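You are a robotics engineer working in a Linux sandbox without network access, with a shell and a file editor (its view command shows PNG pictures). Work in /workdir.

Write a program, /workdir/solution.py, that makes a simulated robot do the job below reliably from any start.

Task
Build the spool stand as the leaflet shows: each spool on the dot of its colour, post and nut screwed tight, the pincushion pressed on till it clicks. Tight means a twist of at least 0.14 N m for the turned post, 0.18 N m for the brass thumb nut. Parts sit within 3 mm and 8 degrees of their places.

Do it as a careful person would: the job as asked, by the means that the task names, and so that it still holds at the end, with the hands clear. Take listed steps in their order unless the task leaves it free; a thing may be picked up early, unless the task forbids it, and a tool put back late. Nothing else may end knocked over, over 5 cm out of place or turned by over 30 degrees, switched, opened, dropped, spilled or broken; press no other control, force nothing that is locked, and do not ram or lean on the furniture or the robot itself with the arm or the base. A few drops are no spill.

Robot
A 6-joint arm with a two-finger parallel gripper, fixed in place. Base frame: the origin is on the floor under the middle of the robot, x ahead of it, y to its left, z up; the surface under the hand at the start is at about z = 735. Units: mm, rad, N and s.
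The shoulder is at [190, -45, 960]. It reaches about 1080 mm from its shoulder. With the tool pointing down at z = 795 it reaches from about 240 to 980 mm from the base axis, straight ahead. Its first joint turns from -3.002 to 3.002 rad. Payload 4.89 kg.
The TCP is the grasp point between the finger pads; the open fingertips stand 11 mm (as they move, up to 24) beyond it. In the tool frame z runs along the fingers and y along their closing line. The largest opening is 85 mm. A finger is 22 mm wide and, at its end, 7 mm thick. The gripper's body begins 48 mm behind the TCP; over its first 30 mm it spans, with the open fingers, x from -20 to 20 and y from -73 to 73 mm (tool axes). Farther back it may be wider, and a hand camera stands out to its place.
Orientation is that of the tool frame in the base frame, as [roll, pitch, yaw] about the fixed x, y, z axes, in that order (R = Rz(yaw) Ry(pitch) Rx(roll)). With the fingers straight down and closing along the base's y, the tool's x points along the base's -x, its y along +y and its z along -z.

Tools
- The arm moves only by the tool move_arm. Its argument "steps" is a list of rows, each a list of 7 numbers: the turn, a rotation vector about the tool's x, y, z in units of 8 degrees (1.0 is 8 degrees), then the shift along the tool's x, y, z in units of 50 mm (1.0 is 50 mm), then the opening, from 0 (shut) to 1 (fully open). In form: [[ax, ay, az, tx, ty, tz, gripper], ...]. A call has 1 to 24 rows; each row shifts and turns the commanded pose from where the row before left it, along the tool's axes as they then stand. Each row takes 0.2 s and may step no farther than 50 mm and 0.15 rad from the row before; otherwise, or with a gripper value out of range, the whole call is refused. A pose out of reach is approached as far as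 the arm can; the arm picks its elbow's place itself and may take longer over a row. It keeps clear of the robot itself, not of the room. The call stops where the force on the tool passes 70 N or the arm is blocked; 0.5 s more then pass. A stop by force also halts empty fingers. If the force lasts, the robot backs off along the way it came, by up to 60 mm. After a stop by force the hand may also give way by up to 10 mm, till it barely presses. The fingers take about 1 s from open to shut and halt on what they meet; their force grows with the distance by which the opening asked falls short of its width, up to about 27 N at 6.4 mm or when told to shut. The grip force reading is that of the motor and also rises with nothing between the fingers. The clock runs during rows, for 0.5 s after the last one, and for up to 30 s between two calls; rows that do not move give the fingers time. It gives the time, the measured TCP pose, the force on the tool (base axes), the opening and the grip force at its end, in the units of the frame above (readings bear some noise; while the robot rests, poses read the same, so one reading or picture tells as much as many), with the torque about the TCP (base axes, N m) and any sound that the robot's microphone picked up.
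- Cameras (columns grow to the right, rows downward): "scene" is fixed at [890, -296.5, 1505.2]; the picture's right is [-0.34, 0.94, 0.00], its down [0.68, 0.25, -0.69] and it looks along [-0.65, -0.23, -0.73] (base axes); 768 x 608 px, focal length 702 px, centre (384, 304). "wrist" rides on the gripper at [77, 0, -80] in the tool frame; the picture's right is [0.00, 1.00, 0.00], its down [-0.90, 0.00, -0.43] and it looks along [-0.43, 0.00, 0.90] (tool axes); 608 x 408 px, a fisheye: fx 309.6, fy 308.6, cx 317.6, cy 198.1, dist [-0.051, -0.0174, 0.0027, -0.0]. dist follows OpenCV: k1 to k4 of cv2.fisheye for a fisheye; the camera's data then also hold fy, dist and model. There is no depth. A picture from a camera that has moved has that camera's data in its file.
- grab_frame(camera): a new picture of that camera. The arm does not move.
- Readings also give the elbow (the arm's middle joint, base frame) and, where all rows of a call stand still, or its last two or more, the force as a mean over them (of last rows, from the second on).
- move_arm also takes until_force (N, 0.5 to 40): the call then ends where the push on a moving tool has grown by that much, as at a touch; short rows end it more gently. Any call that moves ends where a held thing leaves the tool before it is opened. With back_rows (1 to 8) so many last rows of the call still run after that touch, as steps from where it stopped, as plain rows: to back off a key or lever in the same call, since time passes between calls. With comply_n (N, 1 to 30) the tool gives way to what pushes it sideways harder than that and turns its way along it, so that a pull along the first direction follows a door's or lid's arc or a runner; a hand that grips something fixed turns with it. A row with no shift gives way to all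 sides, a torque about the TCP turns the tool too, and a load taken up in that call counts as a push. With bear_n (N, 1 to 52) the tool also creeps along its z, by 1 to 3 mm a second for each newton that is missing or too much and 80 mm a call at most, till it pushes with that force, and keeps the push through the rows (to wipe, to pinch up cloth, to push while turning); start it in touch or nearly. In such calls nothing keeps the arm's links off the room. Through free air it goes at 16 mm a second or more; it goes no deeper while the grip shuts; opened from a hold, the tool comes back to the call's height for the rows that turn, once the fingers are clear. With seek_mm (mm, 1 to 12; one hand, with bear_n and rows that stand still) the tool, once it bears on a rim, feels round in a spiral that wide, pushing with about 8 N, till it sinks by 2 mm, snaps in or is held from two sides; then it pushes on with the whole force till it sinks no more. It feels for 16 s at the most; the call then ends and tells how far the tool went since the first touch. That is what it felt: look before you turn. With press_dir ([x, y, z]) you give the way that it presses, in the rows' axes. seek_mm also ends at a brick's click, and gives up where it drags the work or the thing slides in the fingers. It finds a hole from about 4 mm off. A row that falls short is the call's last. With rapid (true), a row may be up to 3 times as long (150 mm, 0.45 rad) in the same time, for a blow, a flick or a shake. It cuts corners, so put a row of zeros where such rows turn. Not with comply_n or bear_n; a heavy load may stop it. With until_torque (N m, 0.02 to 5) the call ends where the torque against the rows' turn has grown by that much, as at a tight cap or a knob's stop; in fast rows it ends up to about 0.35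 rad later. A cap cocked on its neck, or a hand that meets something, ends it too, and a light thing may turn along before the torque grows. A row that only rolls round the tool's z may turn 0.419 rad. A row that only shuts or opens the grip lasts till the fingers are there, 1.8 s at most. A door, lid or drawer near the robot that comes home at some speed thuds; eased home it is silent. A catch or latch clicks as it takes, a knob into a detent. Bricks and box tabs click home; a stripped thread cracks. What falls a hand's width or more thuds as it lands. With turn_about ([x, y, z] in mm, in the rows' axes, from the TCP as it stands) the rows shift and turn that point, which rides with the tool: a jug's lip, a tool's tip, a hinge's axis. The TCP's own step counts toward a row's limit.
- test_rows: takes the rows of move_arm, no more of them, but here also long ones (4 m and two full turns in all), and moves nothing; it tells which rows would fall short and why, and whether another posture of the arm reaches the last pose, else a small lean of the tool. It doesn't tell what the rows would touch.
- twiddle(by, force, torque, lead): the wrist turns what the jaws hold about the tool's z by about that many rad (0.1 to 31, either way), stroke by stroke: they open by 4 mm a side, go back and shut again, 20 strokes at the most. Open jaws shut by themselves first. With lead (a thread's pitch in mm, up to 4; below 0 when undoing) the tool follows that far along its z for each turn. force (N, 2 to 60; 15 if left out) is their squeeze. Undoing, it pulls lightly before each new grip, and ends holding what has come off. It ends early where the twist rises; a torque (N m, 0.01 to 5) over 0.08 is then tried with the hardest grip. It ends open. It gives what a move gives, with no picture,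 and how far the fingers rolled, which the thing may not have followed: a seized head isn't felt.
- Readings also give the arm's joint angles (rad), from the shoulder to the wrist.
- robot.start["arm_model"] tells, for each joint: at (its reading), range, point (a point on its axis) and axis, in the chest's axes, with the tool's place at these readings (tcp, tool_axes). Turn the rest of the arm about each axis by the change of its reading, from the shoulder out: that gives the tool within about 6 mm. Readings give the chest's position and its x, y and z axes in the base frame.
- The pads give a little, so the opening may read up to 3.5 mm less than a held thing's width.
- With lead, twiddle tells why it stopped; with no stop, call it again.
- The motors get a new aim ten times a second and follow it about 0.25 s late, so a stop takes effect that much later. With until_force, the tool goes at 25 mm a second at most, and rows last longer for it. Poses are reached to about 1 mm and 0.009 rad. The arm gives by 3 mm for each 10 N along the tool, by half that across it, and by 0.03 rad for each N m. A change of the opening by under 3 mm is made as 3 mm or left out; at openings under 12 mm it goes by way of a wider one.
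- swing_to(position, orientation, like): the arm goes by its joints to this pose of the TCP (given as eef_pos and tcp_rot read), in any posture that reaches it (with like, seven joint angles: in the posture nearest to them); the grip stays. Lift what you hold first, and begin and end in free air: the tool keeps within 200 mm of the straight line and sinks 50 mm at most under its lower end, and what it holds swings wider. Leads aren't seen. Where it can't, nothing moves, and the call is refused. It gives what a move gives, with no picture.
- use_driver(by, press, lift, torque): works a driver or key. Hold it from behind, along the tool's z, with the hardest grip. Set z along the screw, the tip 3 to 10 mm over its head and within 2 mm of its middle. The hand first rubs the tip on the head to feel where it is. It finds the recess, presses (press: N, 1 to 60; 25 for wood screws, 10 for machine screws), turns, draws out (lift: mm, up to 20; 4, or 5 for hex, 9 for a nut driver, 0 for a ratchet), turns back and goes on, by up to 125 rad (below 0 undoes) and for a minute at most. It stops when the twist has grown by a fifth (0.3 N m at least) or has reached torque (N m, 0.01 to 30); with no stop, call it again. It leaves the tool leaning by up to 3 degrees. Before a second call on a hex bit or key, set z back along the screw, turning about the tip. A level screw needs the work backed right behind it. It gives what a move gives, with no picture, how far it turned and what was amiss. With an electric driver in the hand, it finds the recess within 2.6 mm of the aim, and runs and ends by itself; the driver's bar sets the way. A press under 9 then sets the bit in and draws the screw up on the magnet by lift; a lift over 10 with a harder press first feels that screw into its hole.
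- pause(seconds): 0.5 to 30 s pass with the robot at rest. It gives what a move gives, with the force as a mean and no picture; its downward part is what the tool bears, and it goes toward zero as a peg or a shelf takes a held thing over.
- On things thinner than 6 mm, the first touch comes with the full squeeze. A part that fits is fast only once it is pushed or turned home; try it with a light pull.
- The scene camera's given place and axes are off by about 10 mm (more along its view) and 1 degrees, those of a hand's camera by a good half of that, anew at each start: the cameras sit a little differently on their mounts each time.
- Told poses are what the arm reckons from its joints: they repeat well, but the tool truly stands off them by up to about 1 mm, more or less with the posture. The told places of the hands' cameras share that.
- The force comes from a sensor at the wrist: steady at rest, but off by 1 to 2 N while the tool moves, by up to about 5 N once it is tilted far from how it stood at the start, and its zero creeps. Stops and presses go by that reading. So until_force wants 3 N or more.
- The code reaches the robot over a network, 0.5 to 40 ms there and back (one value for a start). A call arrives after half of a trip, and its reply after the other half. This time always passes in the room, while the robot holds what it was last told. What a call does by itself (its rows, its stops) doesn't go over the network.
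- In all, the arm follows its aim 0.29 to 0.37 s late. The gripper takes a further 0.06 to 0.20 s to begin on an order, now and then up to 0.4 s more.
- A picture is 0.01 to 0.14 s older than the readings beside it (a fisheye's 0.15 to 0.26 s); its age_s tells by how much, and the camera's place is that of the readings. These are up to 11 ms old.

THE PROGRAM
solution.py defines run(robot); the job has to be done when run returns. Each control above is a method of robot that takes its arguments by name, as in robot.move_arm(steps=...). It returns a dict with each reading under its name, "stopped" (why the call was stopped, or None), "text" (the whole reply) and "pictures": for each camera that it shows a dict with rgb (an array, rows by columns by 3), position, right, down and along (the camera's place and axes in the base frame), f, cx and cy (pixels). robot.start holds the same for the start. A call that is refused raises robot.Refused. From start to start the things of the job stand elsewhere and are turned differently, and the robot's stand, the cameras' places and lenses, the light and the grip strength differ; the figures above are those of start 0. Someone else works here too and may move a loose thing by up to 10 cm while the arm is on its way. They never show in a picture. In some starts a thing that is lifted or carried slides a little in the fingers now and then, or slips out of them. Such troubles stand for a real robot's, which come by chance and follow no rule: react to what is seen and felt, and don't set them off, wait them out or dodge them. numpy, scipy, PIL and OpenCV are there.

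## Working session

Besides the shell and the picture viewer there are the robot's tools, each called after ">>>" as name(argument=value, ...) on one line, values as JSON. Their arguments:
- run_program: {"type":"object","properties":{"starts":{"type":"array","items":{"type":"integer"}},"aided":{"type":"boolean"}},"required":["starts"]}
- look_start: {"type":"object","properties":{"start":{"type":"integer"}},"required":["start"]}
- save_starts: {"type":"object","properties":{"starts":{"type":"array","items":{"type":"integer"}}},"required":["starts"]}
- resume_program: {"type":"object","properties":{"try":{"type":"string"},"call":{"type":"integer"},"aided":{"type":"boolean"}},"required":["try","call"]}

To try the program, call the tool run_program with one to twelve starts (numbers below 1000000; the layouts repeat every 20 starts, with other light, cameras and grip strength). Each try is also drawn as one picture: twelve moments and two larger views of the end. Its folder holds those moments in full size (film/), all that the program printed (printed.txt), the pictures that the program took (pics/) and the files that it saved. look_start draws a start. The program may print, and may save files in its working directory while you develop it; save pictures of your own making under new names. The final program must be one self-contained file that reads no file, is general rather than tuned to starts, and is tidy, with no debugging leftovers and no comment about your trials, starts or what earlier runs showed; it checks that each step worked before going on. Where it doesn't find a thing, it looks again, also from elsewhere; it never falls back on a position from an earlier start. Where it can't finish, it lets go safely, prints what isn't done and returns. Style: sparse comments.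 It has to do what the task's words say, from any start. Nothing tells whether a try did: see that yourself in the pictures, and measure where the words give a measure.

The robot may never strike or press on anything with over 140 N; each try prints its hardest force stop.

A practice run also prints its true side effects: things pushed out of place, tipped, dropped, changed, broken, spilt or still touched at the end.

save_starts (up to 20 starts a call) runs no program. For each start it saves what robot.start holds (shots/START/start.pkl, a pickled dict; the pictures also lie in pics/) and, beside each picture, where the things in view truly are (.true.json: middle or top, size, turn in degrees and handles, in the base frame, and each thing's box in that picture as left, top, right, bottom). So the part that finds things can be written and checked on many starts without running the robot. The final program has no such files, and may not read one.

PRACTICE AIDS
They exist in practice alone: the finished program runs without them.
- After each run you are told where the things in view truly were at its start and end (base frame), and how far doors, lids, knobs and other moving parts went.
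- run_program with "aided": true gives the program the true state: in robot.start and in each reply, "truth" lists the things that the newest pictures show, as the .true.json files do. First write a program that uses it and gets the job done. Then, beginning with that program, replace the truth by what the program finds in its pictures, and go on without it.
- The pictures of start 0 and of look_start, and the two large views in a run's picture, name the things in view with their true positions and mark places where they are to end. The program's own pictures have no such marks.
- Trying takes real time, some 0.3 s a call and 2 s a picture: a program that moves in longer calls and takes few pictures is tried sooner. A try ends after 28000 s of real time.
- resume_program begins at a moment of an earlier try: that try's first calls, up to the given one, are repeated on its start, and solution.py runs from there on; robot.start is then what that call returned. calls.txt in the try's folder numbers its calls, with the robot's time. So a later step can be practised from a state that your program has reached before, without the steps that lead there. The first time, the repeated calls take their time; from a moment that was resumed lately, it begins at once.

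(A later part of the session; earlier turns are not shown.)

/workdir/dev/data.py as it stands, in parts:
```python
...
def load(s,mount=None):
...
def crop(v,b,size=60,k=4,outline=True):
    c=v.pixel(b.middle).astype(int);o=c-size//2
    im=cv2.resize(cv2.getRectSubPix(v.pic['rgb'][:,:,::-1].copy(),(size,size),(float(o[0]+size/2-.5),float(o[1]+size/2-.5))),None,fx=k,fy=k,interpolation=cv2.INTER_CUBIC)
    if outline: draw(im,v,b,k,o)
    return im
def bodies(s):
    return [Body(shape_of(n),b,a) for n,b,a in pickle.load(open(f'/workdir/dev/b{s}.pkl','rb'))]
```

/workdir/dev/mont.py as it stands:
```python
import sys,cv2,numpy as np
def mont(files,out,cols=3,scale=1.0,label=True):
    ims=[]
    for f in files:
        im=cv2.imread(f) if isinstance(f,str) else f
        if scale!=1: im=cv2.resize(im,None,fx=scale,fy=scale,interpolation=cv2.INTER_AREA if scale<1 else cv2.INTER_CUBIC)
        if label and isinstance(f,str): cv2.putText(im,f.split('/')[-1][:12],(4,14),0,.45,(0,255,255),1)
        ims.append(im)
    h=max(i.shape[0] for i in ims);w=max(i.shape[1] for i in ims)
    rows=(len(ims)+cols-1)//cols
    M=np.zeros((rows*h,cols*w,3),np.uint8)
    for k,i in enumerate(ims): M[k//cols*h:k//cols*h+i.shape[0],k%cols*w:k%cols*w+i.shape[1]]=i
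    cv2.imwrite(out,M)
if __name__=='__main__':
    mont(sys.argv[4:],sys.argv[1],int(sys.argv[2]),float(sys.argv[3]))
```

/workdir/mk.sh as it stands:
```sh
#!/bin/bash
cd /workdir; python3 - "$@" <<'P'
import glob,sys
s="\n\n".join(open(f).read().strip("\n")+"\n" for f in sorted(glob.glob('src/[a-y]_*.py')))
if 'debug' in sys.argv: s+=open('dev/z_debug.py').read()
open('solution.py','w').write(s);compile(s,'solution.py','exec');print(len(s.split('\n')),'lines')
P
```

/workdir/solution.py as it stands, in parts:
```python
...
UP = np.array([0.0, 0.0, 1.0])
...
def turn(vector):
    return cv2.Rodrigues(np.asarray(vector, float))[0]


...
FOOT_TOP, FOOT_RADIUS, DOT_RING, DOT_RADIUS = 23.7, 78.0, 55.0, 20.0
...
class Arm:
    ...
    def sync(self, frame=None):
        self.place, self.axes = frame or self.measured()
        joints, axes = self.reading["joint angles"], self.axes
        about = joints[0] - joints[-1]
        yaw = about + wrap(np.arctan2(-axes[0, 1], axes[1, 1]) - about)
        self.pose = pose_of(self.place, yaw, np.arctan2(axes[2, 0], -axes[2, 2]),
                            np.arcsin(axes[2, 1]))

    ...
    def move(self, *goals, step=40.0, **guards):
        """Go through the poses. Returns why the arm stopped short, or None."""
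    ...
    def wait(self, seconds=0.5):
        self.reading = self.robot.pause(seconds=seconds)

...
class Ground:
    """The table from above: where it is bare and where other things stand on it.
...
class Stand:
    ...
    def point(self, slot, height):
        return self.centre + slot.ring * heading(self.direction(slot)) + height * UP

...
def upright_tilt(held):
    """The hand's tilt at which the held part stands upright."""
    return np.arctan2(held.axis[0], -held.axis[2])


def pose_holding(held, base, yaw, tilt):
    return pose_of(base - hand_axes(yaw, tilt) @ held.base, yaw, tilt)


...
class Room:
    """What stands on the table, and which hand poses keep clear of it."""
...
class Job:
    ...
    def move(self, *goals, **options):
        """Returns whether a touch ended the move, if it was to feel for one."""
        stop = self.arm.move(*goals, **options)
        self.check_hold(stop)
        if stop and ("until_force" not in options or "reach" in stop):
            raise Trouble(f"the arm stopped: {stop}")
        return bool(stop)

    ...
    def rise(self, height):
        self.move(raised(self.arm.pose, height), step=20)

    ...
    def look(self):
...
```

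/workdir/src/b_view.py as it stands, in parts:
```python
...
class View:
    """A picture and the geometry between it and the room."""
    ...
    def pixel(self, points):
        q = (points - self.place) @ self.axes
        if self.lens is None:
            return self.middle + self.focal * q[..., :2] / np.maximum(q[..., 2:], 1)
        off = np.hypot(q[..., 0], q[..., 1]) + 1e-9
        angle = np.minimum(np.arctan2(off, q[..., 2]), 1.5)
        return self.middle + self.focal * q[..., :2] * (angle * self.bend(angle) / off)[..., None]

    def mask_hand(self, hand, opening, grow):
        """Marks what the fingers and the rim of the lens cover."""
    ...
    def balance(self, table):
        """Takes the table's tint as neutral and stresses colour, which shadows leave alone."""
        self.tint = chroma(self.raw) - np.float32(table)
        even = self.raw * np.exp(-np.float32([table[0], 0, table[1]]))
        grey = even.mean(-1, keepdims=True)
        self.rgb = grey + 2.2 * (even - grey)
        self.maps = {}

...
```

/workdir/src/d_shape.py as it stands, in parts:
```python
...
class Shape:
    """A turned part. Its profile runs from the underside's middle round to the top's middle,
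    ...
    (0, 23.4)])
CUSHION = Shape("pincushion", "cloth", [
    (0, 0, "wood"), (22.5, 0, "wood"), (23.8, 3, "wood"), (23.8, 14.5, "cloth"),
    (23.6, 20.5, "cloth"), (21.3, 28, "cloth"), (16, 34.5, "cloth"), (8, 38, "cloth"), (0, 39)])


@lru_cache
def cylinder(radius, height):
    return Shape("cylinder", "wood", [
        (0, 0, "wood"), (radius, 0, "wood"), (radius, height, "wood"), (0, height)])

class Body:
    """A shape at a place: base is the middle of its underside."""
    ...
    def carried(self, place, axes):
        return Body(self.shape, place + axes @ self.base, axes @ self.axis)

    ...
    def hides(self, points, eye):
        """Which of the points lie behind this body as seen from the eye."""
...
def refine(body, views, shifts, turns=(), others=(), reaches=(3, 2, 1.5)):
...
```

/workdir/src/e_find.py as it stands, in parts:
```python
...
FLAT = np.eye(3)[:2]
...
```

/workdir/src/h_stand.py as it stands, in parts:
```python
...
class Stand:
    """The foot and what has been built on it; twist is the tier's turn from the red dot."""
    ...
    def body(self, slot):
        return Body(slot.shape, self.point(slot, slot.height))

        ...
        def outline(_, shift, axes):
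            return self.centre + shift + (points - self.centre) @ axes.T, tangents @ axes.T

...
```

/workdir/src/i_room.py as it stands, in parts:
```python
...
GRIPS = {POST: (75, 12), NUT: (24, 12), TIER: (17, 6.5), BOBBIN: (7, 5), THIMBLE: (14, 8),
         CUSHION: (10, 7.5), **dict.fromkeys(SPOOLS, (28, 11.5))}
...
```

```bash
cd /workdir && wc -l runs/020_start4/printed.txt; grep -v -E "track|stand True" runs/020_start4/printed.txt | cut -c1-190 | head -100
```

```text
335 runs/020_start4/printed.txt
[41s p11] STOCK pos_(345,-302) upp(149,-396) pin(263,-323) nut_(284,-509) red(566,-502) ora(591,-292) yel(650,-463) gre(629,-528) blu(424,-370) pur(379,-660) thi(191,-559) bob(574,-435) bob(
[77s p12]  confirm post 0.45 [ 345.  -301.9  749.8] d [-0.3  0.1  0. ]  err[-1.   0.1 -0.2] tilt90
[84s p13] TAKE post w 29.9 0.34 held [38.  -0.8 56.5] tilt -0.79 pose [-1.1  0.8  0. ]
[99s p16]  depth 5.8 of 5.5 F [-1.7, 4.5, -3.5] off [-0.8 -0.2 -0.3]
[102s p17]  seen False 0.40 [-1.2  3.8  0. ]  err[-0.7 -0.9 -1. ] tilt0
[108s p19]  seen True 0.27 [-0.2  0.6  0. ]  err[-0.8 -0.7 -1.2] tilt0
[116s p20] twiddle 18.326 None [400.0, -485.3, 846.3]
[182s p20] twiddle 6.301 the twist at the wrist rose to the torque asked for [399.6, -485.2, 845.3]
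0.03 0.17 0.17 0.16 0.18 0.19 0.20 0.21 0.21 0.22 0.32 [280s p21] TIGHT 0.30
[282s p22]  seen True 0.32 [0.1 0.6 0. ]  err[-0.8 -0.8 -1.5] tilt0
[287s p23]  confirm red spool 0.64 [ 565.8 -502.6  754.4] d [-0.3 -0.6  0. ]  err[-1.2 -1.6 -0.6] tilt0
[293s p24] TAKE red spool w 29.7 0.50 held [ 1.1  0.2 40.2] tilt -0.00 pose [-1.6 -0.  -0. ]
[313s p27]  depth 32.2 of 32.1 F [0.3, 0.4, 0.3] off [ 1.  -0.3 -0.1]
[316s p28]  seen True 0.62 [-0.4 -0.6  0. ]  err[ 0.2  0.3 -0.7] tilt0
[322s p29]  confirm orange spool 0.61 [ 590.4 -293.2  754.4] d [-0.3 -0.8  0. ]  err[-0.6 -1.2 -0.6] tilt0
[328s p30] TAKE orange spool w 28.4 0.50 held [ 0.2 -0.1 40.4] tilt -0.00 pose [-1.6 -0.  -0. ]
[349s p33]  depth 32.0 of 32.1 F [0.1, 0.3, 0.3] off [ 0.1 -0.4  0.1]
[352s p34]  seen True 0.64 [ 1.  -0.7  0. ]  err[-1.2 -0.1 -0.5] tilt0
[358s p35]  confirm yellow spool 0.68 [ 650.  -462.6  754.4] d [0.5 0.3 0. ]  err[ 0.  -0.6 -0.6] tilt0
[365s p36] TAKE yellow spool w 28.4 0.64 held [ 0.4 -0.6 40.4] tilt -0.00 pose [-0.3 -0.  -0. ]
[385s p39]  depth 30.5 of 32.1 F [0.0, 0.1, 0.4] off [-0.1 -0.8  1.6]
[388s p40]  seen True 0.61 [ 0.  -1.2  0. ]  err[-0.2  0.9 -0.8] tilt0
[394s p41]  confirm green spool 0.61 [ 628.6 -528.3  754.4] d [ 0.1 -0.2  0. ]  err[-0.4 -0.3 -0.6] tilt0
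[400s p42] TAKE green spool w 29.9 0.54 held [ 0.  -0.5 40.3] tilt -0.00 pose [ 0.8 -0.   0. ]
[426s p45]  depth 31.9 of 32.1 F [0.2, 0.1, 0.7] off [-0.1 -0.4  0.2]
[430s p46]  seen True 0.65 [0.5 0.5 0. ]  err[-0.7 -0.4 -0.8] tilt0
[436s p47]  confirm blue spool 0.64 [ 423.2 -370.1  754.4] d [-0.4 -0.1  0. ]  err[-0.8 -1.1 -0.6] tilt0
[443s p48] TAKE blue spool w 29.9 0.50 held [-0.8 -0.3 40.2] tilt 0.00 pose [-2.4  0.   0. ]
[463s p51]  depth 31.9 of 32.1 F [0.3, 0.1, 0.0] off [ 0.  -0.   0.2]
[467s p52]  seen True 0.65 [0.9 0.  0. ]  err[-1.1 -1.3 -0.7] tilt0
[472s p53]  confirm purple spool 0.60 [ 378.8 -660.   754.4] d [-0.  -0.2  0. ]  err[-1.2 -1.  -0.6] tilt0
[478s p54] TAKE purple spool w 29.3 0.56 held [-0.8 -0.7 40.8] tilt 0.00 pose [-3.7  0.   0. ]
[499s p57]  depth 32.3 of 32.1 F [0.1, 0.6, 0.5] off [-0.5 -0.1 -0.2]
[503s p58]  seen True 0.60 [1.2 0.6 0. ]  err[-1.  -1.5 -0.6] tilt0
[509s p59]  confirm upper tier 0.62 [ 149.  -397.   746.5] d [ 0.1 -0.5  0. ]  err[-1.  -1.  -0.5] tilt0
[515s p60] TAKE upper tier w 23.1 0.53 held [-0.1 -0.2 34.5] tilt -0.00 pose [-2.1 -0.   0. ]
[536s p63]  depth 35.8 of 35.3 F [-0.2, 1.3, 3.1] off [ 0.4  0.2 -0.5]
[539s p64]  seen True 0.52 [-0.  0.  0.]  err[-0.8 -0.9 -2.4] tilt0
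[563s p68]  confirm nut 0.48 [ 283.6 -508.5  748.1] d [0.  0.4 0. ]  err[-0.4 -0.5 -0.9] tilt90
[569s p69] TAKE nut w 27.9 0.41 held [15.5 -0.8 33.9] tilt -0.78 pose [-3.8  0.8  0. ]
[585s p72]  depth -1.7 of 3.8 F [0.6, 5.5, -2.7] off [-0.3 -0.4  5.5]
[591s p74]  depth -0.5 of 3.8 F [0.3, 4.4, -2.3] off [2.1 0.8 4.3]
[597s p76]  depth -0.5 of 3.8 F [1.7, 2.1, -1.7] off [-1.1  0.4  4.3]
[604s p78]  depth 3.8 of 3.8 F [-2.4, 4.0, -1.8] off [0.  0.5 0. ]
[607s p79]  seen True 0.47 [-0.7  0.3  0. ]  err[ 0.1 -1.7 -1.7] tilt0
[616s p80] twiddle 18.326 None [400.5, -485.6, 905.1]
[684s p80] twiddle 15.882 None [399.7, -485.4, 902.6]
[748s p80] twiddle 3.159 the twist at the wrist rose to the torque asked for [399.9, -485.3, 902.2]
0.05 0.19 0.20 0.21 0.23 0.25 0.25 0.24 0.29 0.25 0.44 [835s p81] TIGHT 0.39
[838s p82]  seen True 0.45 [-0.3 -0.8  0. ]  err[-0.6 -0.8 -1.7] tilt0
[844s p84]  confirm bobbin 0.67 [ 575.  -435.2  740.5] d [ 0.6 -0.1  0. ]  err[-1.  -1.2 -0.5] tilt0
[851s p85] TAKE bobbin w 19.6 0.49 held [ 0.5 -0.4 25.4] tilt 0.00 pose [-1.6  0.   0. ]
[866s p88]  depth 16.5 of 17.2 F [0.4, 0.5, 0.8] off [-0.7  0.3  0.7]
[870s p89]  seen True 0.70 [-0.2  0.2  0. ]  err[-0.4 -1.6 -0.8] tilt0
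[875s p90]  confirm bobbin 0.69 [ 546.  -352.6  740.5] d [0.3 0.6 0. ]  err[-1.  -0.6 -0.5] tilt0
[881s p91] TAKE bobbin w 20.5 0.49 held [ 0.1 -0.4 26. ] tilt -0.00 pose [-1.6 -0.  -0. ]
[898s p94]  depth 18.2 of 17.2 F [0.3, 0.4, 2.9] off [-0.4 -0.3 -1. ]
[901s p95]  seen True 0.71 [0.3 0.5 0. ]  err[-0.1 -0.8 -1.1] tilt0
[907s p96]  confirm bobbin 0.62 [ 437.6 -638.7  740.5] d [ 0.3 -0.5  0. ]  err[-0.4 -0.7 -0.5] tilt0
[913s p97] TAKE bobbin w 20.5 0.62 held [ 0.4 -0.3 25.7] tilt -0.00 pose [-0.3 -0.  -0. ]
[929s p100]  depth 16.1 of 17.2 F [0.5, 0.5, 0.5] off [-0.6  0.2  1.1]
[932s p101]  seen True 0.51 [0.2 0.6 0. ]  err[-0.3 -0.5 -1.3] tilt0
[938s p102]  confirm bobbin 0.70 [ 650.9 -382.5  740.5] d [0.5 0.2 0. ]  err[-0.1 -0.5 -0.5] tilt0
[945s p103] TAKE bobbin w 20.5 0.52 held [-0.2 -0.5 25.7] tilt 0.00 pose [ 1.  0. -0.]
[968s p106]  depth 16.1 of 17.2 F [0.5, -0.2, 0.2] off [-0.1 -0.   1.1]
[971s p107]  seen True 0.38 [-0.4  0.5  0. ]  err[-0.9 -0.8 -1.3] tilt0
[976s p108]  confirm thimble 0.64 [ 191.1 -560.3  746.3] d [ 0.5 -1.1  0. ]  err[ 0.1 -1.3 -0.7] tilt0
[983s p109] TAKE thimble w 17.6 0.48 held [-0.4 -0.2 29.6] tilt 0.00 pose [-3.9  0.  -0. ]
[1000s p112]  depth 17.6 of 17.2 F [-2.8, -0.4, -0.1] off [ 0.3  0.1 -0.4]
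[1003s p113]  seen False 0.61 [2.3 0.6 0. ]  err[-2.1 -1.1 -1.4] tilt0
[1008s p115]  seen True 0.66 [1.8 0.5 0. ]  err[-1.4 -1.3 -2.9] tilt0
[1014s p116]  confirm pincushion 0.63 [ 263.7 -325.2  754.1] d [ 1.  -2.5  0. ]  err[-1.3 -1.2  0.1] tilt0
[1021s p117] TAKE pincushion w 46.9 0.52 held [-1.4 -1.3 24.2] tilt 0.00 pose [-2.4  0.  -0. ]
[1034s p120]  depth 0.3 of 9.0 F [0.3, -0.1, 0.3] off [0.4 0.4 8.7]
[1040s p122]  depth 1.9 of 9.0 F [-2.2, -0.9, 0.2] off [ 1.2 -0.5  7.1]
[1047s p124]  depth -0.8 of 9.0 F [0.4, 0.6, 0.3] off [-1.6  0.5  9.8]
[1053s p126]  depth -1.0 of 9.0 F [0.2, 0.2, 0.6] off [ 0.6  2.2 10. ]
[1059s p128]  depth 0.8 of 9.0 F [0.6, -0.4, 0.5] off [ 0.  -1.   8.2]
[1066s p130]  depth 1.5 of 9.0 F [-0.2, 0.5, -0.1] off [ 2.1 -0.6  7.5]
[1072s p132]  depth -1.0 of 9.0 F [0.2, 0.3, 0.2] off [-2.  -0.3 10. ]
pincushion: the pincushion did not go onto its pin
[1083s p135]  depth 1.0 of 9.0 F [-0.3, -2.6, 0.4] off [ 0.6 -0.3  8. ]
[1090s p137]  depth 1.9 of 9.0 F [-0.3, 0.2, 0.2] off [ 1.7 -0.7  7.1]
[1096s p139]  depth -1.2 of 9.0 F [0.5, 0.4, 0.1] off [-1.1 -0.2 10.2]
[1102s p141]  depth -0.8 of 9.0 F [0.6, 0.7, 0.1] off [0.1 0.9 9.8]
[1109s p143]  depth 1.7 of 9.0 F [1.2, -1.7, 0.2] off [ 0.3 -1.4  7.3]
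[1116s p145]  depth 2.0 of 9.0 F [-0.4, 0.7, -0.3] off [ 1.8 -0.5  7. ]
[1122s p147]  depth -0.8 of 9.0 F [0.5, 0.6, 0.1] off [-2.2  0.1  9.8]
pincushion: the pincushion did not go onto its pin
[1132s p147] SET DOWN [ 499.5 -365.9  754.1] [0. 0. 1.]
[1135s p148]  confirm pincushion 0.66 [ 501.2 -363.6  754.1] d [1.8 2.3 0. ]  err[ 0.2 -1.6  0.1] tilt0
[1142s p149] TAKE pincushion w 46.9 0.50 held [-1.3 -0.3 23.6] tilt -0.00 pose [-1.3 -0.   0. ]
[1156s p152]  depth 4.7 of 9.0 F [0.2, 0.9, 0.6] off [0.  0.1 4.3]
[1162s p154]  depth -1.1 of 9.0 F [0.3, 0.8, -0.2] off [ 1.4 -0.2 10.1]
[1169s p156]  depth 4.9 of 9.0 F [0.9, 0.2, 0.1] off [-0.6 -0.   4.1]
[1176s p158]  depth -1.2 of 9.0 F [-1.9, -0.6, 0.3] off [ 0.1  0.6 10.2]
[1182s p160]  depth -0.8 of 9.0 F [1.1, 0.8, -0.2] off [ 0.1 -1.2  9.8]
[1188s p162]  depth -1.9 of 9.0 F [-0.9, 3.0, 0.7] off [ 1.4  0.5 10.9]
[1194s p164]  depth -2.5 of 9.0 F [2.2, -2.1, 0.4] off [-1.9 -0.7 11.5]
pincushion: the pincushion did not go onto its pin
```

View /workdir/runs/020_start4/film.png

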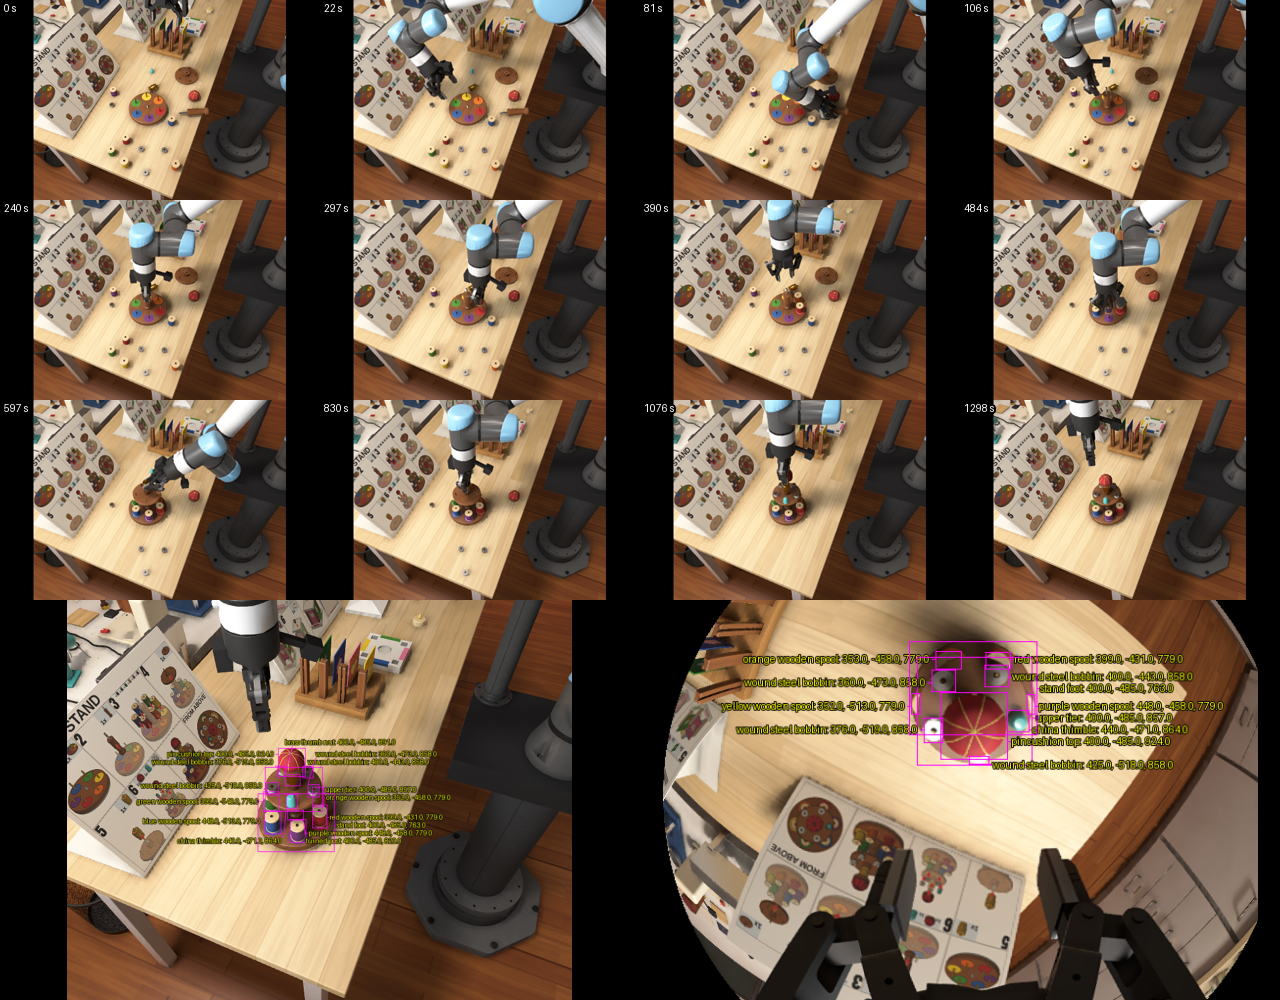

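```bash
cd /workdir && cat > dev/lg.py <<'E'
from data import *
SH={s.name:s for s in GRIPS}
def B(t): return t and Body(SH[t[0]],t[1],t[2])
def getlog(run):
    return pickle.load(open(glob.glob(f'/workdir/runs/{run}*/log.pkl')[0],'rb'))
def view(L,i):
    e=L[i];k=L[-1];v=View(e['pic'],k['mount']);v.pic=e['pic'];v.mask_hand(e['hand'],e['w'],3);v.balance(k['tint']);return v
def stand(L,i):
    c,r,t,h=L[i]['stand'];s=Stand(np.r_[c,r]);s.twist=t
    for sl,x in zip(s.slots,h): sl.height=x
    return s
def over(L,i,bs,c=None,size=260,k=2.5,bare=False):
    v=view(L,i);c=v.pixel(bs[0].middle if c is None else c).astype(int);o=c-size//2
    im=cv2.resize(cv2.getRectSubPix(v.pic['rgb'][:,:,::-1].copy(),(size,size),(float(o[0]+size/2-.5),float(o[1]+size/2-.5))),None,fx=k,fy=k,interpolation=cv2.INTER_CUBIC)
    for n,b in enumerate([] if bare else bs):
        P,_=b.outline(v.place,3)
        for q in bs:
            if q is not b: P=P[~q.hides(P,v.place)]
        for p in (v.pixel(P)-o+.5)*k-.5: cv2.circle(im,(int(round(p[0])),int(round(p[1]))),1,(0,255,0) if n==0 else (255,255,0),-1)
    cv2.putText(im,str(i+1),(4,20),0,.7,(255,255,255),2);return im
def show(L,ps,cols=3,**kw):
    ims=[]
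    for p in ps:
        i=p-1;j=min(i+1,len(L)-1);h=B(L[i]['held'] or L[j]['held'])
        bs=([h.carried(*L[i]['hand'])] if h else [])+stand(L,j).bodies()[::-1]
        ims.append(over(L,i,bs,**kw))
    mont(ims,'/workdir/dev/a.png',cols)
E
cd dev && python3 -c "
from lg import *
L=getlog('020');show(L,[117,118,119,69,71,72],size=240,k=2.5)"
```

```text
(no output)
```

View /workdir/dev/a.png

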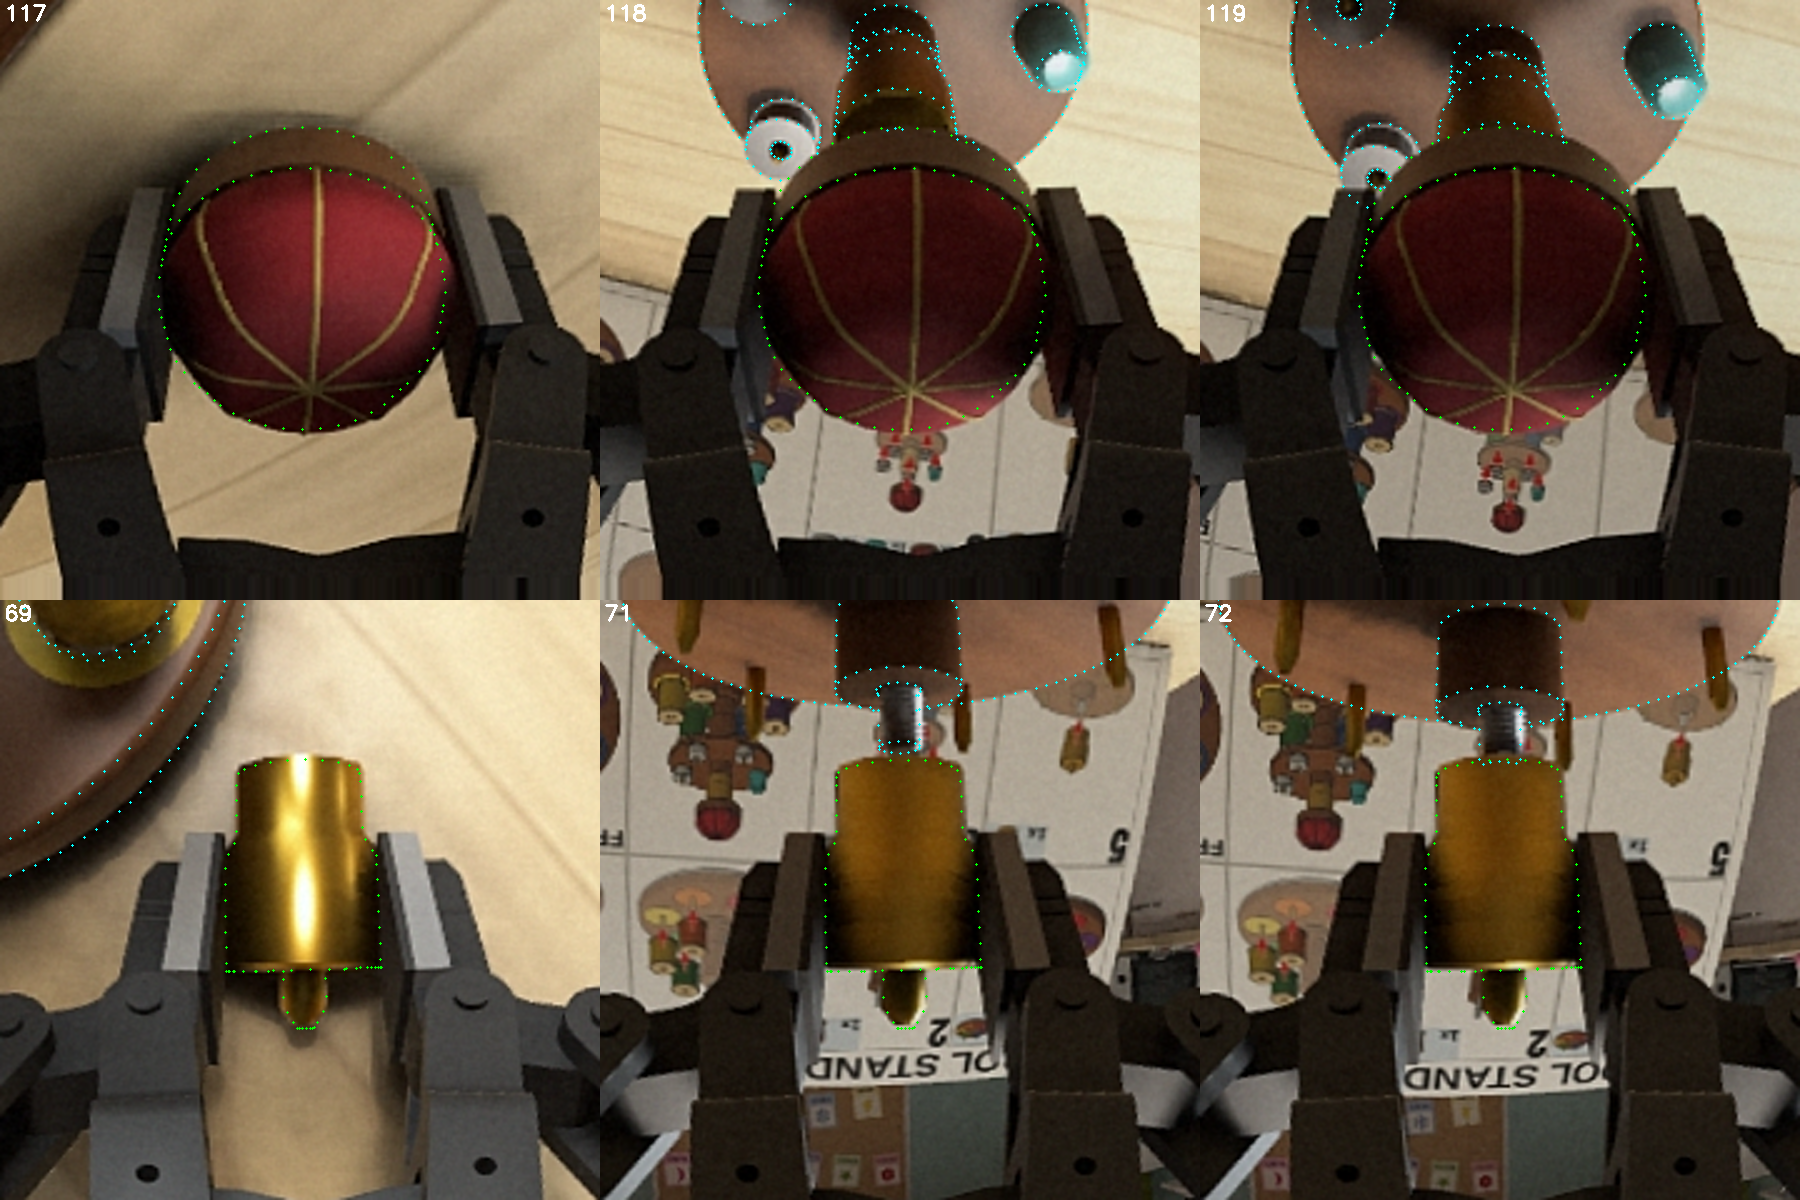

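```bash
cd /workdir/dev && cat > t_side.py <<'E'
from lg import *
log=pickle.load(open('/workdir/runs/007_start1/log.pkl','rb'));m=np.load('m7.npy');ims=[]
print(sorted(set(l[0] for l in log)))
for tag,sh,size in (('cush',CUSHION,150),):
    W=[]
    for l in log:
        if tag in l[0]: v=View(l[1],m);v.pic=l[1];v.mask_hand((l[3],l[4]),l[2]['gripper_width'],3);v.balance([.14,-.31]);W.append(v)
    b=refine([b for b in bodies(1) if b.shape is sh][0],W,FLAT,reaches=(6,4,3,2))
    ims+=[crop(v,b,size,4,True) for v in W[:2]]+[crop(W[1],b,size,4,False)]
L=getlog('020');s=stand(L,71);t=s.body(s.tier)
ims.append(over(L,70,[t],c=t.base+[0,0,0],size=300,k=2))
ims.append(over(L,70,[t],c=t.base+[0,0,0],size=300,k=2,bare=True))
s=stand(L,192);ims.append(over(L,191,s.bodies()[::-1],size=150,k=4))
mont(ims,'a.png',3)
E
python3 t_side.py
```

```text
['bob', 'cush', 'foot', 'nut', 'post', 'spool', 'thimble', 'tier']
```

View /workdir/dev/a.png

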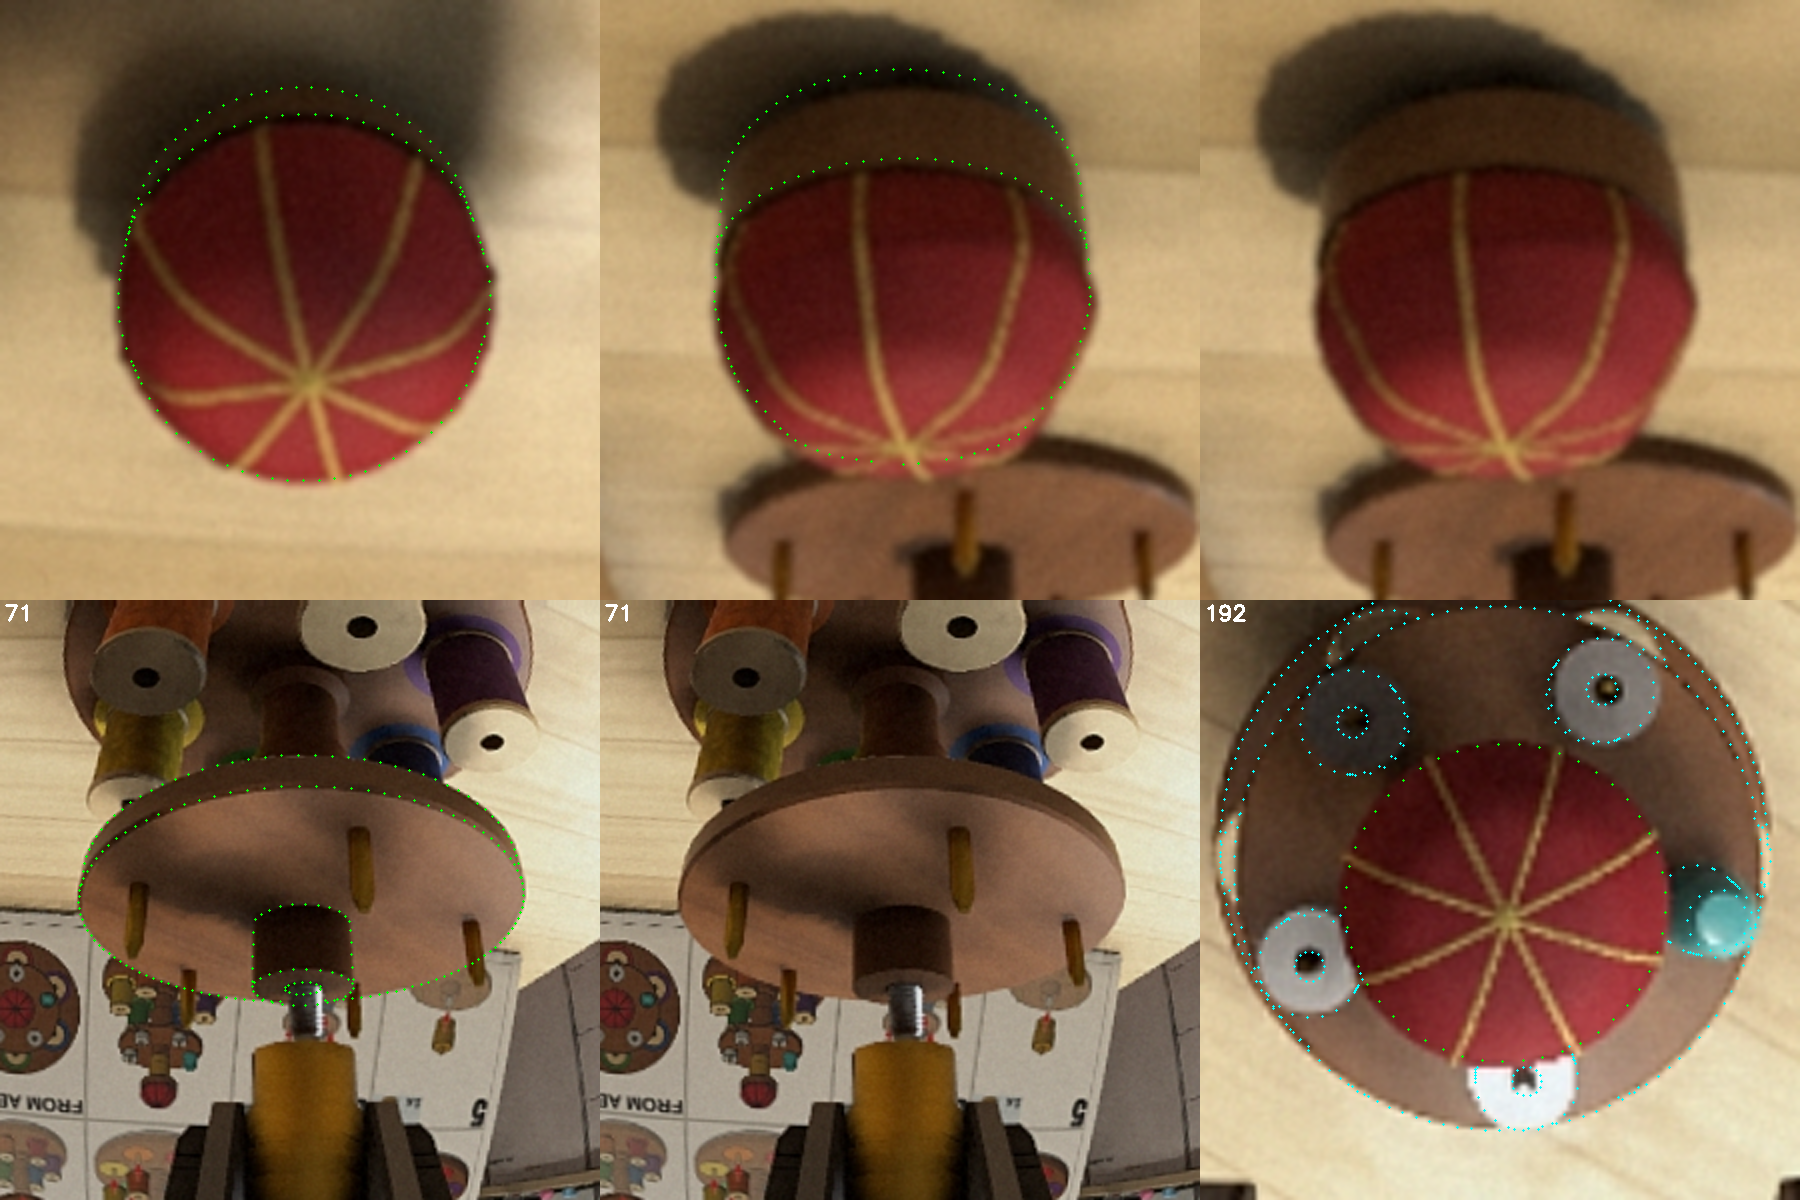

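```bash
cd /workdir && python3 - <<'E'
s=open('src/d_shape.py').read()
a=s.index('CUSHION = Shape');b=s.index('\n\n\n@lru_cache')
s=s[:a]+'''CUSHION = Shape("pincushion", "cloth", [
    (0, 0, "wood"), (23, 0, "wood"), (23, 14.5, "cloth"), (24.2, 24, "cloth"), (19.5, 33, "cloth"),
    (10, 38.3, "cloth"), (0, 39.3)])'''+s[b:]
open('src/d_shape.py','w').write(s)
E
grep -n grab_frame runs/020_start4/calls.txt | sed -n '71p;119p' | cut -c1-150; head -3 runs/020_start4/calls.txt | cut -c1-200
cat > dev/z_resume.py <<'E'

def restore(robot,runname,p):
    import glob
    L=pickle.load(open(glob.glob(f'/workdir/runs/{runname}*/log.pkl')[0],'rb'));e=L[p]
    st=pickle.load(open(f"/workdir/shots/{int(glob.glob(f'/workdir/runs/{runname}*')[0].split('start')[-1])%20}/start.pkl",'rb'))
    now=dict(robot.start);robot.start=st;j=Job(robot);robot.start=now
    SH={s.name:s for s in GRIPS};B=lambda t:t and Body(SH[t[0]],t[1],t[2])
    j.camera=((View(e['pic']).told[0]-e['hand'][0])@e['hand'][1],e['hand'][1].T@View(e['pic']).told[1])
    j.mount,j.tint,j.held=e['mount'],e['tint'],B(e['held'])
    c,r,t,h=e['stand'];j.stand=Stand(np.r_[c,r]);j.stand.twist=t
    for sl,x in zip(j.stand.slots,h): sl.height=x;sl.done=x==sl.seat
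    V=[]
    for q in L[:11]:
        v=View(q['pic'],j.mount);v.mask_hand(q['hand'],q['w'],3);v.balance(j.tint);V.append(v)
    room=j.room=Room.__new__(Room);room.arm,room.stand=j.arm,j.stand;c0=L[11]['stand'][0];room.level=c0[2]-FOOT_TOP
    room.loose=[B(b) for b in L[11]['loose']];room.refuted=[]
    room.ground=Ground(V,c0,room.level,room.loose+Stand(np.r_[c0,0]).bodies());room.loose=[B(b) for b in e['loose']];room.sure=set(room.loose)
    j.arm.wait();j.arm.sync();j.arm.opening=0 if j.held else j.arm.width
    return j
E
cat > /tmp/exp.py <<'E'
def _run(robot):
    j=restore(robot,'020',119);slot=j.stand.slots[-1];yaw=j.arm.pose[3];arm=j.arm
    def pose(h,a=(0,0)): return pose_holding(j.held,j.stand.point(slot,h)+turn(yaw*UP)@[*a,0],yaw,upright_tilt(j.held))
    for mode,aside in (('seek',(0,0)),('seek',(2.5,1)),('seek',(-2,-2.5)),('push',(0,0)),('push',(1,-1)),('push',(-1,-2))):
        j.move(pose(slot.tip+8));j.look();j.move(pose(slot.tip+5,aside))
        j.move(pose(slot.rest-1.5,aside),step=1,until_force=4);print(mode,aside,'touch',arm.reading['eef_pos'],arm.reading['force'])
        t=arm.reading['time_s']
        if mode=='seek':
            arm.reading=robot.move_arm(steps=[[0.]*7]*2,bear_n=8,seek_mm=4)
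        else:
            j.move(pose(slot.rest-4,aside),step=1,until_force=10)
        print('  ->',arm.reading['eef_pos'],arm.reading['tcp_rot'],arm.reading['force'],'%.0fs'%(arm.reading['time_s']-t),[l for l in arm.reading['text'].split('\n') if l.split(':')[0] not in arm.reading or 'stop' in l or 'seek' in l])
        j.look();print([(t['name'],t['centre'],t['tilt']) for t in TRUTH[0] if 'foot' in t['name'] or 'cush' in t['name'] or 'tier' in t['name']])
        j.rise(14)
E
./mk.sh debug; cat dev/z_resume.py /tmp/exp.py >> solution.py
```

```text
361:361 581.3 s grab_frame
619:619 1029.3 s grab_frame
1 0.9 s move_arm
2 4.8 s move_arm
3 5.8 s pause
1626 lines
```

>>> resume_program(try="020_start4", call=619, aided=true)

```text
start 4: the program ran to its end; ended at 1095 s after 55 calls; force stops 0; side effects: spoolstand cushion is still touched; picture: runs/021_start4/film.png
truly, at the start (base frame, mm): red wooden spool middle [567.0, -501.0, 755.0], turned 42.0 degrees; orange wooden spool middle [591.0, -292.0, 755.0], turned -164.0 degrees; yellow wooden spool middle [650.0, -462.0, 755.0], turned 165.0 degrees; green wooden spool middle [629.0, -528.0, 755.0], turned -8.0 degrees; blue wooden spool middle [424.0, -369.0, 755.0], turned -112.0 degrees; purple wooden spool middle [380.0, -659.0, 755.0], turned 73.0 degrees; upper tier middle [150.0, -396.0, 747.0], turned -88.0 degrees; wound steel bobbin middle [438.0, -638.0, 741.0], turned -67.0 degrees; wound steel bobbin middle [651.0, -382.0, 741.0], turned 122.0 degrees; wound steel bobbin middle [576.0, -434.0, 741.0], turned -165.0 degrees; wound steel bobbin middle [547.0, -352.0, 741.0], turned -99.0 degrees; china thimble middle [191.0, -559.0, 747.0], turned 151.0 degrees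; turned post middle [346.0, -302.0, 750.0], turned 28.0 degrees; brass thumb nut middle [284.0, -508.0, 749.0], turned -37.0 degrees; pincushion top middle [265.0, -324.0, 754.0], turned -92.0 degrees; grooved post middle [35.0, -470.0, 806.0], turned 180.0 degrees
truly, at the end (base frame, mm): red wooden spool middle [400.0, -431.0, 779.0], turned 42.0 degrees; orange wooden spool middle [353.0, -458.0, 779.0], turned -88.0 degrees; green wooden spool middle [399.0, -540.0, 779.0], turned 66.0 degrees; blue wooden spool middle [448.0, -513.0, 779.0], turned -172.0 degrees; purple wooden spool middle [448.0, -458.0, 779.0], turned 164.0 degrees; upper tier middle [400.0, -485.0, 857.0], turned -35.0 degrees; wound steel bobbin middle [376.0, -519.0, 858.0], turned 8.0 degrees; wound steel bobbin middle [425.0, -518.0, 858.0], turned -162.0 degrees; wound steel bobbin middle [400.0, -443.0, 858.0], turned -164.0 degrees; wound steel bobbin middle [360.0, -473.0, 858.0], turned -23.0 degrees; china thimble middle [440.0, -471.0, 864.0], turned -141.0 degrees; turned post middle [400.0, -485.0, 820.0], turned 16.0 degrees; brass thumb nut middle [400.0, -485.0, 891.0], turned 86.0 degrees; pincushion top middle [399.0, -483.0, 948.0], turned -33.0 degrees; stand foot middle [400.0, -485.0, 763.0], turned 179.0 degrees; spool stand leaflet middle [432.0, -806.0, 868.0], turned -178.0 degrees
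manded pose is now the measured one']
[('upper tier', [400.0, -485.0, 857.0], 0), ('pincushion top', [400.0, -485.0, 925.0], 1), ('stand foot', [400.0, -485.0, 763.0], 0)]
seek (2.5, 1) touch [401.3, -485.7, 935.5] [-0.4, 0.3, -0.1]
[1049s p3]    stop: stopped in row 2: it sank and bears again, or is held from two sides; the commanded pose is now the measured one [400.1, -485.7, 928.6]
  -> [400.1, -485.7, 928.6] [-3.142, -0.007, 1.833] [-0.2, 0.6, 1.5] 4s ['stopped in row 2: it sank and bears again, or is held from two sides; the commanded pose is now the measured one']
[('upper tier', [400.0, -485.0, 857.0], 0), ('pincushion top', [400.0, -486.0, 925.0], 0), ('stand foot', [400.0, -485.0, 763.0], 0)]
seek (-2, -2.5) touch [397.8, -482.7, 937.4] [0.4, 0.3, 0.5]
[1060s p5]    stop: stopped in row 2: it sank and bears again, or is held from two sides; the commanded pose is now the measured one [399.5, -485.4, 928.6]
  -> [399.5, -485.4, 928.6] [3.141, -0.004, 1.832] [0.5, 0.4, 1.4] 6s ['stopped in row 2: it sank and bears again, or is held from two sides; the commanded pose is now the measured one']
[('upper tier', [400.0, -485.0, 857.0], 0), ('pincushion top', [399.0, -485.0, 925.0], 0), ('stand foot', [400.0, -485.0, 763.0], 0)]
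push (0, 0) touch [400.6, -483.0, 937.4] [0.5, 0.6, 0.3]
  -> [400.6, -483.2, 937.0] [3.14, 0.003, 1.832] [0.6, -0.3, 0.0] 2s ["stopped in row 7: the force on the tool changed by as much as was asked; the commanded pose now lies on the row's line, as far along as the tool got"]
[('upper tier', [400.0, -485.0, 857.0], 0), ('pincushion top', [401.0, -483.0, 933.0], 1), ('stand foot', [400.0, -485.0, 763.0], 0)]
push (1, -1) touch [399.5, -485.3, 928.6] [0.5, 0.5, 0.8]
  -> [399.5, -485.7, 928.6] [3.141, -0.003, 1.833] [0.5, 0.3, 1.4] 2s ["stopped in row 5: the force on the tool changed by as much as was asked; the commanded pose now lies on the row's line, as far along as the tool got"]
[('upper tier', [400.0, -485.0, 857.0], 0), ('pincushion top', [399.0, -485.0, 925.0], 0), ('stand foot', [400.0, -485.0, 763.0], 0)]
push (-1, -2) touch [398.8, -483.1, 937.2] [0.7, 0.4, 0.6]
  -> [398.8, -483.3, 937.0] [3.141, -0.003, 1.833] [0.8, 0.1, 0.3] 2s ["stopped in row 7: the force on the tool changed by as much as was asked; the commanded pose now lies on the row's line, as far along as the tool got"]
[('upper tier', [400.0, -485.0, 857.0], 0), ('pincushion top', [399.0, -483.0, 933.0], 0), ('stand foot', [400.0, -485.0, 763.0], 0)]
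cpu 4
```

```bash
cd /workdir/dev && grep -E "p(149|150|151|152)\]" ../runs/020_start4/printed.txt | cut -c1-150; python3 -c "
from lg import *
L=getlog('020');show(L,[149,150,152],size=200,k=3)
for i in (147,148,149,150,151): print(L[i]['hand'][0],L[i]['w'],[(t['centre'],t['tilt'],t['foot_top_z']) for t in L[i]['truth'] if 'cush' in t['name']])"
cat > /tmp/exp.py <<'E'
def _run(robot):
    j=restore(robot,'020',71);slot=j.stand.slots[8];yaw=j.arm.pose[3];arm=j.arm
    def pose(h,a=(0,0)): return pose_holding(j.held,j.stand.point(slot,h)+turn(yaw*UP)@[*a,0],yaw,upright_tilt(j.held))
    for mode,aside in (('seek',(0,0)),('seek',(2.5,1)),('seek',(-2,-2.5)),('seek',(-3,1))):
        j.move(pose(slot.tip+8));j.look();j.move(pose(slot.tip+5,aside))
        j.move(pose(slot.rest-1.5,aside),step=1,until_force=4);print(mode,aside,'touch',arm.reading['eef_pos'])
        t=arm.reading['time_s']
        arm.reading=robot.move_arm(steps=[[0.]*7]*2,bear_n=8,seek_mm=4,press_dir=[float(x) for x in -arm.axes[2]])
        print('  ->',arm.reading['eef_pos'],arm.reading['tcp_rot'],'%.0fs'%(arm.reading['time_s']-t))
        j.look();print([(t['name'][:9],t['centre'],t['tilt']) for t in TRUTH[0] if 'foot' in t['name'] or 'nut' in t['name']])
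        j.rise(14)
E
cd ..; ./mk.sh debug; cat dev/z_resume.py /tmp/exp.py >> solution.py
```

```text
[1142s p149] TAKE pincushion w 46.9 0.50 held [-1.3 -0.3 23.6] tilt -0.00 pose [-1.3 -0.   0. ]
[1147s p150]   track free 0.57 [ 2.8 -0.  -2.4] 1deg slid 0.40 2.5 CHANGED  err[-0.7  0.2  1.5] tilt0
[1147s p150]   stand True 0.68 [ 399.4 -486.1  757. ] d [-0.1 -0.2 -0.3] red 90.1 tw 1.6
[1151s p151]   track free 0.61 [-0.8  0.   0.3] 4deg slid 0.59 0.0   err[-0.3 -0.2  1.8] tilt2
[1151s p151]   stand True 0.69 [ 399.5 -486.3  757.2] d [ 0.1 -0.2  0.2] red 90.1 tw 1.6
[1156s p152]   track free 0.60 [-0.8  0.   0.3] 4deg slid 0.55 0.0   err[-0.5 -0.2  2.3] tilt1
[1156s p152]  depth 4.7 of 9.0 F [0.2, 0.9, 0.6] off [0.  0.1 4.3]
[ 499.68 -365.35  814.88] 63.6 [([501.0, -362.0, 754.0], 0, [735.0, 774.0])]
[ 501.61 -363.59  758.15] 46.9 [([501.0, -362.0, 755.0], 0, [735.0, 774.0])]
[ 398.88 -484.12  958.22] 46.9 [([399.0, -483.0, 955.0], 0, [935.0, 974.0])]
[ 400.38 -487.61  939.42] 46.9 [([400.0, -486.0, 936.0], 2, [915.0, 956.0])]
[ 400.16 -487.53  928.93] 46.9 [([400.0, -486.0, 925.0], 1, [905.0, 945.0])]
1626 lines
```

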